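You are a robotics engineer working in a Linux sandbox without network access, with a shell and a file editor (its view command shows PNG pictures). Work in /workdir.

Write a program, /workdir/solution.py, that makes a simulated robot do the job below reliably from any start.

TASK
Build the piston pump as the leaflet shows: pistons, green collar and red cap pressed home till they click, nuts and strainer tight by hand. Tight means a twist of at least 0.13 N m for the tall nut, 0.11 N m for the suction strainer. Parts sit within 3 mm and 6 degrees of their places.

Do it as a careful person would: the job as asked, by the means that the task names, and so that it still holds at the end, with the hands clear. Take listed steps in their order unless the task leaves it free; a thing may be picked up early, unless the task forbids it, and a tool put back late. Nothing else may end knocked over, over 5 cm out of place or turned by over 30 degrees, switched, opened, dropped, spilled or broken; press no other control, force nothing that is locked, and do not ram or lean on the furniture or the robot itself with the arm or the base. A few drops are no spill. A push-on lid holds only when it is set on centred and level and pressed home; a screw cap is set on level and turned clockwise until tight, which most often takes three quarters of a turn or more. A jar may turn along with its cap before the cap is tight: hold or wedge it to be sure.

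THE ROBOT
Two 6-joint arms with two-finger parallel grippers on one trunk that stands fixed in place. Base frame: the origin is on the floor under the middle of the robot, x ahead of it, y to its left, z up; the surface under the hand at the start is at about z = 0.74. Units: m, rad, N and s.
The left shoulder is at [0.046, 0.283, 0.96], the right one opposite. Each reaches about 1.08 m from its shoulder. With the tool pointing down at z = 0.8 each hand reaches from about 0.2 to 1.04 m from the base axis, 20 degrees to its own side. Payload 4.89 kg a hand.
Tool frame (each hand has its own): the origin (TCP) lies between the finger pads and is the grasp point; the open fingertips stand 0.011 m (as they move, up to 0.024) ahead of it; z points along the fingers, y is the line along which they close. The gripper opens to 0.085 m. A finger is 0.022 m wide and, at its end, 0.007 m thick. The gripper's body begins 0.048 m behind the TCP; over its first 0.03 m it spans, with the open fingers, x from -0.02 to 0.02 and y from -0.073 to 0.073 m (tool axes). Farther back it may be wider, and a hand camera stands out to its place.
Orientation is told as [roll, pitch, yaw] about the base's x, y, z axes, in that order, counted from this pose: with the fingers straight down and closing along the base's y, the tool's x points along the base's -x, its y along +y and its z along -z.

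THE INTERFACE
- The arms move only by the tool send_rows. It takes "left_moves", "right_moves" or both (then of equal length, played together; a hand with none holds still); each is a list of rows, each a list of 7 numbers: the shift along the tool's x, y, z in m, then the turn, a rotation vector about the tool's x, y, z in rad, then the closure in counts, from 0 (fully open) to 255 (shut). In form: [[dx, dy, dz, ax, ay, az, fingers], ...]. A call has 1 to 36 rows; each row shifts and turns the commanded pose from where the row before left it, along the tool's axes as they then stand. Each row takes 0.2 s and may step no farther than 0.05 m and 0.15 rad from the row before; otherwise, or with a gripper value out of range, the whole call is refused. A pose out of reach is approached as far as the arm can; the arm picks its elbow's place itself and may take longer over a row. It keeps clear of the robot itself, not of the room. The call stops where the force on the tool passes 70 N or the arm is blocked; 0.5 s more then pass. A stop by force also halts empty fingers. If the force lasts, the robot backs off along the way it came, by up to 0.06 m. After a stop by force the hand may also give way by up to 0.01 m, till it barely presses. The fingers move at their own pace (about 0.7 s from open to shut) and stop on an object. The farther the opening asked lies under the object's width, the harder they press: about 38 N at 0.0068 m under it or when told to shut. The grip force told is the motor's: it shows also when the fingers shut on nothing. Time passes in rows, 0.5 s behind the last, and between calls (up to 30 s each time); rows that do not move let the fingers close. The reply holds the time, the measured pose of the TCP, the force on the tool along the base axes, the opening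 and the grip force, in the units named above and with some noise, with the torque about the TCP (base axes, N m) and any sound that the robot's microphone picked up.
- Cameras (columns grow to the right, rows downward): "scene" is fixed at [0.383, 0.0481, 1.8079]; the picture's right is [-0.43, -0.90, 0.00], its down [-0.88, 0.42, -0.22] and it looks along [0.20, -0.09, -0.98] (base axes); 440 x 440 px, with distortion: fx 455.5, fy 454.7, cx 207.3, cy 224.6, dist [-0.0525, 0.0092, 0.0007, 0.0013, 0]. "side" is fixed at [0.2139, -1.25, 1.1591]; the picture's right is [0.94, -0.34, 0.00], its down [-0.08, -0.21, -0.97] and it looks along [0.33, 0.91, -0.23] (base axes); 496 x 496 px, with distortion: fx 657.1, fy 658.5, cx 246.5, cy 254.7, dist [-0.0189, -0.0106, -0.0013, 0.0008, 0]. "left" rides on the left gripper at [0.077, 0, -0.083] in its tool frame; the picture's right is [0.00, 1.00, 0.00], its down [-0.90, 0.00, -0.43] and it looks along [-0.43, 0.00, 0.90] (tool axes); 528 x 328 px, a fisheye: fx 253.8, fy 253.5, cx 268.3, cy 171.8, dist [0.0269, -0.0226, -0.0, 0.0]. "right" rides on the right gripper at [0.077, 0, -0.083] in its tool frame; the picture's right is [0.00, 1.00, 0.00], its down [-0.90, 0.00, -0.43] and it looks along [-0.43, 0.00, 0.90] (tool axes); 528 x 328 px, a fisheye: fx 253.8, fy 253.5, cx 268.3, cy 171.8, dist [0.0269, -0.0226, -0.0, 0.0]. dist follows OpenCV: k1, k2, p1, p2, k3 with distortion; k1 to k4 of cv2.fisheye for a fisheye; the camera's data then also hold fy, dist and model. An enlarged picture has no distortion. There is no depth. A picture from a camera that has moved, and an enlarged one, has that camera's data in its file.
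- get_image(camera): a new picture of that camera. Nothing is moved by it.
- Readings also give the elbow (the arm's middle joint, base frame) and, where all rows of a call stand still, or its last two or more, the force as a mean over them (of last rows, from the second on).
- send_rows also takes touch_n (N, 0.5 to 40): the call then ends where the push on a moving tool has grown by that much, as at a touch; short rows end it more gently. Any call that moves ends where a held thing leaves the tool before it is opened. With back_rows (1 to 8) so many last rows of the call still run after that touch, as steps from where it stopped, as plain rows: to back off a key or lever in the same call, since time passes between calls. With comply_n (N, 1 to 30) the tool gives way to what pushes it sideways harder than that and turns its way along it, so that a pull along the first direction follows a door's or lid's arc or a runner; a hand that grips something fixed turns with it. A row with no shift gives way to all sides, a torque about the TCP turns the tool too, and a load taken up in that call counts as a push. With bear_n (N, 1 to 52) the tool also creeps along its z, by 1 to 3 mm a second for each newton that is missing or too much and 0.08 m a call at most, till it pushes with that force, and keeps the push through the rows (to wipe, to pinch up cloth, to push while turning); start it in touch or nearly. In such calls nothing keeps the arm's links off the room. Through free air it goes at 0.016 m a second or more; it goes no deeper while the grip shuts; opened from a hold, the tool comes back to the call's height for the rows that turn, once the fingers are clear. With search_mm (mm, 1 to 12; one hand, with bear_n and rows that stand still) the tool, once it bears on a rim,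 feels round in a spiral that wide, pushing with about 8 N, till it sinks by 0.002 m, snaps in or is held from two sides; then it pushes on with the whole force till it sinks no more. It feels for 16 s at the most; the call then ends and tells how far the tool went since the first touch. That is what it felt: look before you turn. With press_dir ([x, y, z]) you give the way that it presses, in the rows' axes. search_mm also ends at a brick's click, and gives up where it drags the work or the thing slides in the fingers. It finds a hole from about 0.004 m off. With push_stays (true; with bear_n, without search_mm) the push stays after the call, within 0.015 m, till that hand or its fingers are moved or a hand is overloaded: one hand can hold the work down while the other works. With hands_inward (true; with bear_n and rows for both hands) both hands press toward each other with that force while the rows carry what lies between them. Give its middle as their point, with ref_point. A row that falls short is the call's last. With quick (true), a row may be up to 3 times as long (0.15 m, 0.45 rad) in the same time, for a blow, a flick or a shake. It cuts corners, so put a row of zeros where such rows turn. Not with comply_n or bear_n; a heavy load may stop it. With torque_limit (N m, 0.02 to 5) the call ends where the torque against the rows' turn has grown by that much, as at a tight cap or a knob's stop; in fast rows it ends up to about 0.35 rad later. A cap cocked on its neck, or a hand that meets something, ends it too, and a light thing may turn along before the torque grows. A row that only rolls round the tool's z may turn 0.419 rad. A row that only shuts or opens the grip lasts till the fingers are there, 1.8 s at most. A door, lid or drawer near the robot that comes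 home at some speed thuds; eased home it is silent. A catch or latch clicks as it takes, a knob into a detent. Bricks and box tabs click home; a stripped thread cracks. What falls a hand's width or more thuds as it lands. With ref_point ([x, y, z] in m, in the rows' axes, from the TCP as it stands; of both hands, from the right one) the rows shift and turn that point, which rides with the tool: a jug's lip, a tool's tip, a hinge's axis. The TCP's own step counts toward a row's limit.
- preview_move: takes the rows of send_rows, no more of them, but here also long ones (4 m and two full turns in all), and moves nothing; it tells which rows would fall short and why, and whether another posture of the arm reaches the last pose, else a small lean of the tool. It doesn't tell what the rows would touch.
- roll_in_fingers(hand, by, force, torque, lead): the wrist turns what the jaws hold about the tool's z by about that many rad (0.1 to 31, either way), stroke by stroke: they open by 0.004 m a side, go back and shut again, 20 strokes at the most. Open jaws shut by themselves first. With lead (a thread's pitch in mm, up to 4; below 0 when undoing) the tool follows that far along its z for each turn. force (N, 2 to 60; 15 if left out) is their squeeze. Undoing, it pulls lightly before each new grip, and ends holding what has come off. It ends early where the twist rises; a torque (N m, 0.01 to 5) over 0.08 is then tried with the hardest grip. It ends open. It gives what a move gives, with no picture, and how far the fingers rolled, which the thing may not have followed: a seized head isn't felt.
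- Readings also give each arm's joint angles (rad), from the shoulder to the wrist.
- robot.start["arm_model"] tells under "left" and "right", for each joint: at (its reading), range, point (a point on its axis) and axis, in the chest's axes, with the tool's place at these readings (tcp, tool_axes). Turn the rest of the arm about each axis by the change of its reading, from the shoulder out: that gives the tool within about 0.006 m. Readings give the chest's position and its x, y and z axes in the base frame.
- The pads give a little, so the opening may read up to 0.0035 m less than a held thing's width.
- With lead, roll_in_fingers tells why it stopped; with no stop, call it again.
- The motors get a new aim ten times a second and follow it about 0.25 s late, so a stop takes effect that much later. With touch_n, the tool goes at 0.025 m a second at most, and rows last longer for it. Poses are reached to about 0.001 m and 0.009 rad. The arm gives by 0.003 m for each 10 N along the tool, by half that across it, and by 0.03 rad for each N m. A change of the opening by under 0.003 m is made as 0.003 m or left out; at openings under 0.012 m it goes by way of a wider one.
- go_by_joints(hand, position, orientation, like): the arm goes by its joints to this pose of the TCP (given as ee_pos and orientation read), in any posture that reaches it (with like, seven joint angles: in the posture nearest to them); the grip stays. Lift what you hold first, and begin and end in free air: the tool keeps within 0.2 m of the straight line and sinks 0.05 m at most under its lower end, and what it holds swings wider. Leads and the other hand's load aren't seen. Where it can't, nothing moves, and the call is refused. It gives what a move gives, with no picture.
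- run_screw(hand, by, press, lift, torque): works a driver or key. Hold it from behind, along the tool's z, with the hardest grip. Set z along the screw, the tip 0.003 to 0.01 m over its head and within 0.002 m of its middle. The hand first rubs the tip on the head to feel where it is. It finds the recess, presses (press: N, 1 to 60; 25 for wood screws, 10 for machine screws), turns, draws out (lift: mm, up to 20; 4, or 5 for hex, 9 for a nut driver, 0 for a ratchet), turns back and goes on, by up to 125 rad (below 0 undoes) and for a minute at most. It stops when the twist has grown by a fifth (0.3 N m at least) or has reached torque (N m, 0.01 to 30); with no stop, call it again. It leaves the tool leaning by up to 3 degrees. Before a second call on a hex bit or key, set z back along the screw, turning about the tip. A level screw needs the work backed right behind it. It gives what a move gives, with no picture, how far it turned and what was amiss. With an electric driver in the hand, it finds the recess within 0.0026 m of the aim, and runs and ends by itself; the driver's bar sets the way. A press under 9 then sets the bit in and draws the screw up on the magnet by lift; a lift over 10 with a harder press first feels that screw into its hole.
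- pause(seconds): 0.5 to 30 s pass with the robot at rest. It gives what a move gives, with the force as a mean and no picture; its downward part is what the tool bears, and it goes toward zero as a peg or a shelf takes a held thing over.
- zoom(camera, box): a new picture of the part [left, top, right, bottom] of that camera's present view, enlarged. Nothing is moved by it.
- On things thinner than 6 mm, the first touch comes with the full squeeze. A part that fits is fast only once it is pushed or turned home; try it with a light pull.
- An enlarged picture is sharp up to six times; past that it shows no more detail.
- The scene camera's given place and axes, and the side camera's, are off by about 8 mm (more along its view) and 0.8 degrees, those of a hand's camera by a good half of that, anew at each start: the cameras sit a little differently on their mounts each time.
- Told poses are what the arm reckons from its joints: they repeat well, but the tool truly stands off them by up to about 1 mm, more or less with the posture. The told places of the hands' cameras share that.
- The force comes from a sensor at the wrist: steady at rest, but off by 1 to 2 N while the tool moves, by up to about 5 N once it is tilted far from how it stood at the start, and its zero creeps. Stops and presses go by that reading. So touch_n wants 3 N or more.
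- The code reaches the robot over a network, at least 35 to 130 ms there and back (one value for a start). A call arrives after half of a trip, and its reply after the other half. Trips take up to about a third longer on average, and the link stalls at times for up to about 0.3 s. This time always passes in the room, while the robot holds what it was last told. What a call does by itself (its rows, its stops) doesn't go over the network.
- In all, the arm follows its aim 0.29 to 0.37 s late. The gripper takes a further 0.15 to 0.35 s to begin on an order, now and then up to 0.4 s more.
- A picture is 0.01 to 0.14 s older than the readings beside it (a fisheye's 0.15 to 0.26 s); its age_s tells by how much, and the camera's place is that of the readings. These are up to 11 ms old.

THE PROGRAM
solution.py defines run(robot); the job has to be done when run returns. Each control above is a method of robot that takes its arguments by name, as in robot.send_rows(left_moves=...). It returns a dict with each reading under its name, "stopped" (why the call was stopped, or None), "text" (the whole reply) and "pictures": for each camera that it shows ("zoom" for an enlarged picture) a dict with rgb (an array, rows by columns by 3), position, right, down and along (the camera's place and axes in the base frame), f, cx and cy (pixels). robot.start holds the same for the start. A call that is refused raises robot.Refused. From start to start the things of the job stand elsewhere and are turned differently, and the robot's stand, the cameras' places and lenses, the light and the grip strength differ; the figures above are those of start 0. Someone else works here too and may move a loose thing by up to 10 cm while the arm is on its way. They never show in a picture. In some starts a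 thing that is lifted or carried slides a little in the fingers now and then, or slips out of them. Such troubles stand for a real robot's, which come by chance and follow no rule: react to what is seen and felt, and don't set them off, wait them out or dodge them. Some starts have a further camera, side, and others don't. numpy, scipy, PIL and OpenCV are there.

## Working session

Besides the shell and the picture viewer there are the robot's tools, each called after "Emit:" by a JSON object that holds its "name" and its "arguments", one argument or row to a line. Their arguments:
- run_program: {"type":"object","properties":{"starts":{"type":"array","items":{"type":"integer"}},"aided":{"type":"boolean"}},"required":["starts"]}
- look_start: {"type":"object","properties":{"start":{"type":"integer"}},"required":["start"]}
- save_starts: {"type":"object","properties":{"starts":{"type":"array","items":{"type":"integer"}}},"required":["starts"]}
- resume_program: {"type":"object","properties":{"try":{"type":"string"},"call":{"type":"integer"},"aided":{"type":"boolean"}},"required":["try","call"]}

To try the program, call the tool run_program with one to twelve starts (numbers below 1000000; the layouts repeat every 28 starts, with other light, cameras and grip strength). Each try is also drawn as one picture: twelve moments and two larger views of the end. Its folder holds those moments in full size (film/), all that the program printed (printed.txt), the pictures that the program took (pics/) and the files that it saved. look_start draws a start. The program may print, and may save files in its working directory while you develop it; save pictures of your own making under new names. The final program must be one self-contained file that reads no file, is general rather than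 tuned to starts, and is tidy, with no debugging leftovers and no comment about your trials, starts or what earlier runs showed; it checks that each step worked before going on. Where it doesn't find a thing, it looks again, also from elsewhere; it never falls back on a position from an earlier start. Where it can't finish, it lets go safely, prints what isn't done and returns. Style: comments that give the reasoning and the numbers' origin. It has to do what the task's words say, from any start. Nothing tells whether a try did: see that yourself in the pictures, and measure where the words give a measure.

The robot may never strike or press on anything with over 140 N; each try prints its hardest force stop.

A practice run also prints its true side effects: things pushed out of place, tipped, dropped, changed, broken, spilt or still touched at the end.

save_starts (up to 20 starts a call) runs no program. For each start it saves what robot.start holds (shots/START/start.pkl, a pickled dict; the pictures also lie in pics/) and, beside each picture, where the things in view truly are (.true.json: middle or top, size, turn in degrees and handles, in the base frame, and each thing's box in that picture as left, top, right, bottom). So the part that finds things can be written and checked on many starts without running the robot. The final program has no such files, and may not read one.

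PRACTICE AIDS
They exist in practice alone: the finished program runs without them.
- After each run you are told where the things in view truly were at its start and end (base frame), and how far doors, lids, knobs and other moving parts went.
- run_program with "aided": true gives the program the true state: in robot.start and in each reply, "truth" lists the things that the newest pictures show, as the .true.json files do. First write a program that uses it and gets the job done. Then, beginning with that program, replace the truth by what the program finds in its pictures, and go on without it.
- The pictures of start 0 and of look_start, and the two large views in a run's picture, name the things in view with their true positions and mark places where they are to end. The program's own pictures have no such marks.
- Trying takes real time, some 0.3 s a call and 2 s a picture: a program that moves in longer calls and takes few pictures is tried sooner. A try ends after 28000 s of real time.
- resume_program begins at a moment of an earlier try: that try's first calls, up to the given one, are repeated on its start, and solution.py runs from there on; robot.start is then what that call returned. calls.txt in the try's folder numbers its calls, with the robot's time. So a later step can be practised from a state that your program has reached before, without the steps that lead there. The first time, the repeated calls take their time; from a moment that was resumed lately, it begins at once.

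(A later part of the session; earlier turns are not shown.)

View /workdir/v/end_065.png

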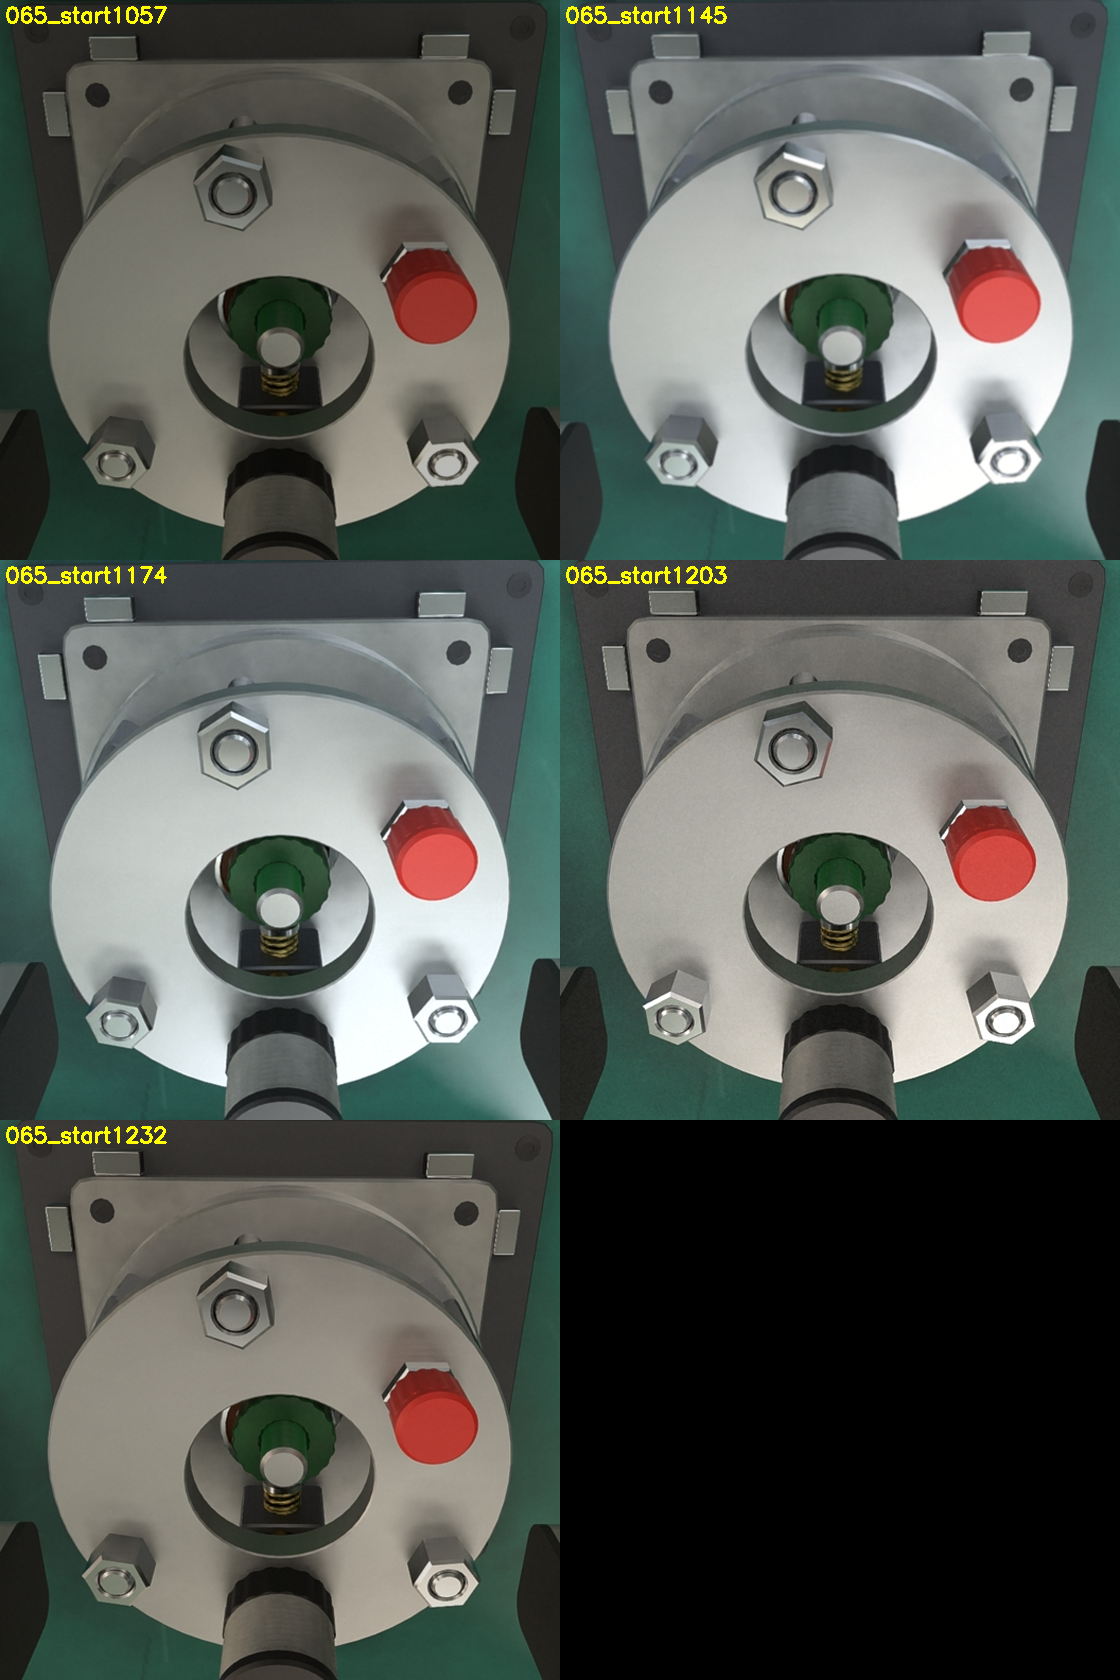

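View /workdir/v/end_061.png

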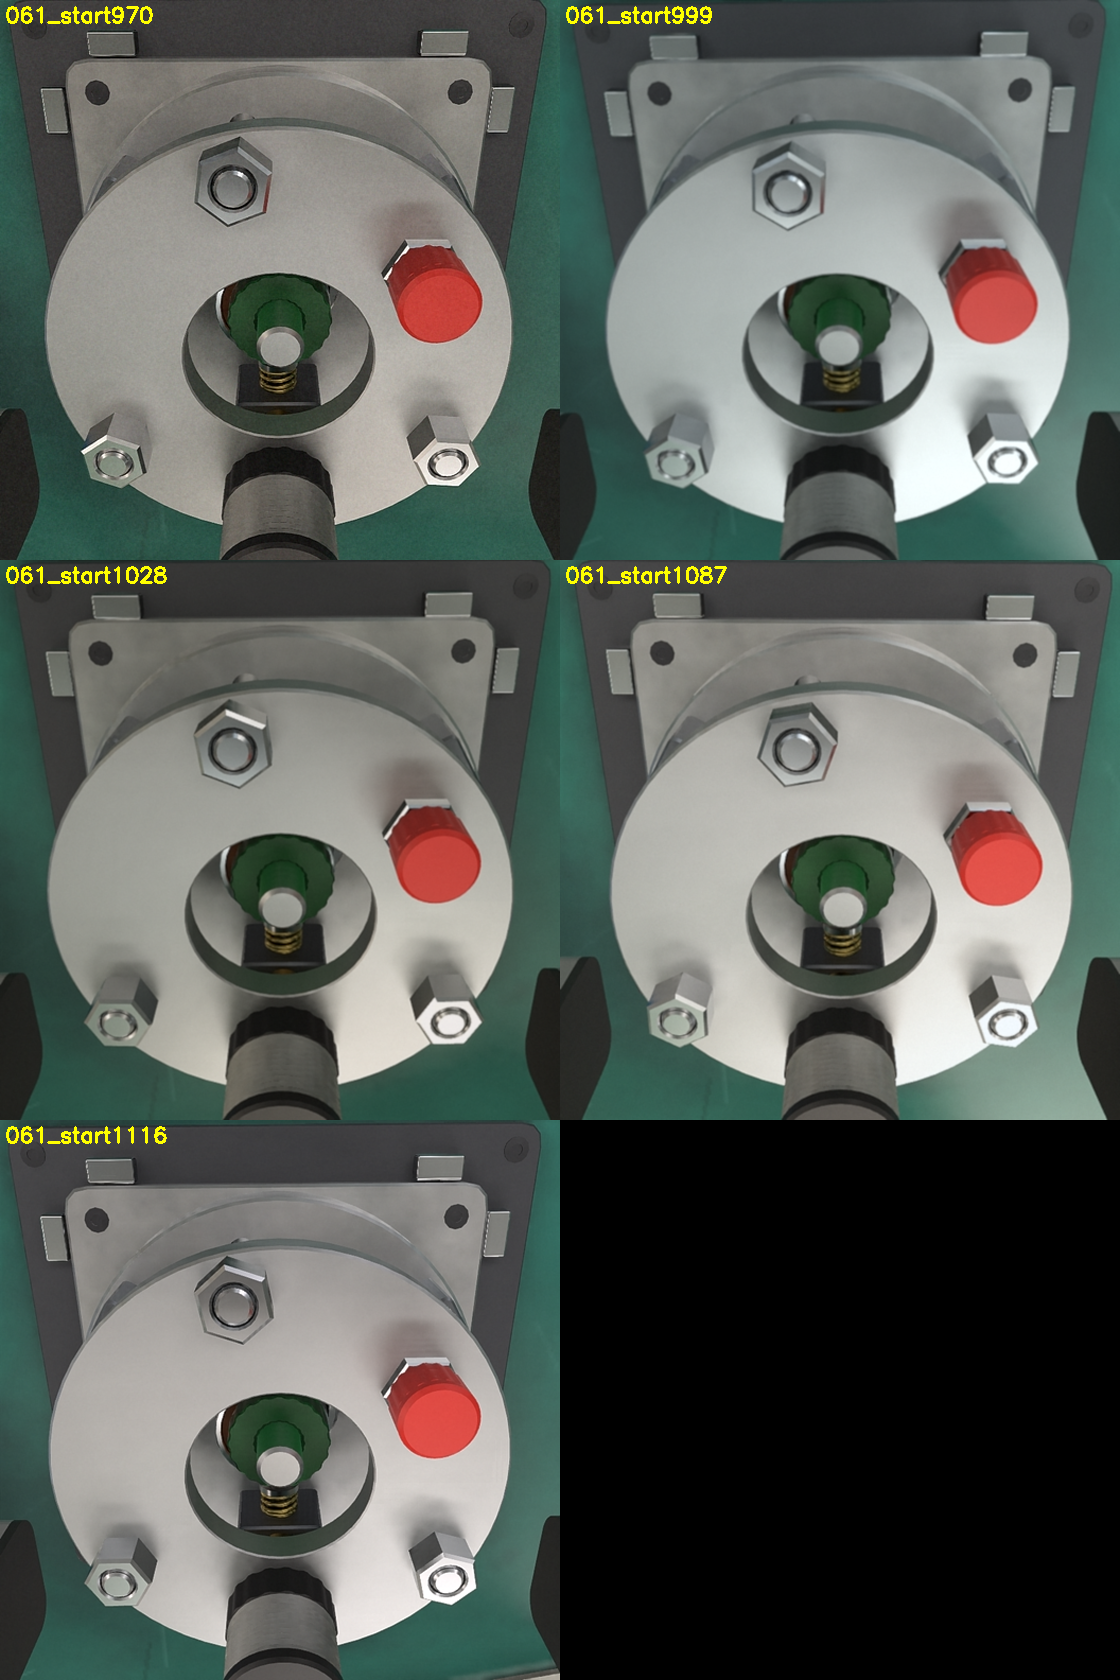

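```bash
cd /workdir && grep -n -i "open(\|pickle\|imwrite\|truth\|debug\|trial\|start [0-9]\|earlier run\|TODO\|np.load\|np.save" solution.py; grep -n "^import\|^from\|print(" solution.py; python3 -m py_compile solution.py && wc -l solution.py; cmp solution.py runs/065_start1232/solution.py && echo same as run
```

```text
622:        def misfit(trial):
623:            return np.concatenate([((view.project(apply(place(trial, view), points)) - pixels) * normals).sum(axis=1)
10:from itertools import islice, product
12:import cv2
13:import numpy as np
14:from scipy.optimize import least_squares
15:from scipy.spatial import ConvexHull, cKDTree
16:from scipy.spatial.transform import Rotation
1968:                print(f"Attempt {attempt + 1}: {trouble}.")
2014:            print(f"Given up: {trouble}.")
2016:    print("Not done: " + ", ".join(left) + "." if left else "The pump is built.")
2016 solution.py
same as run
```

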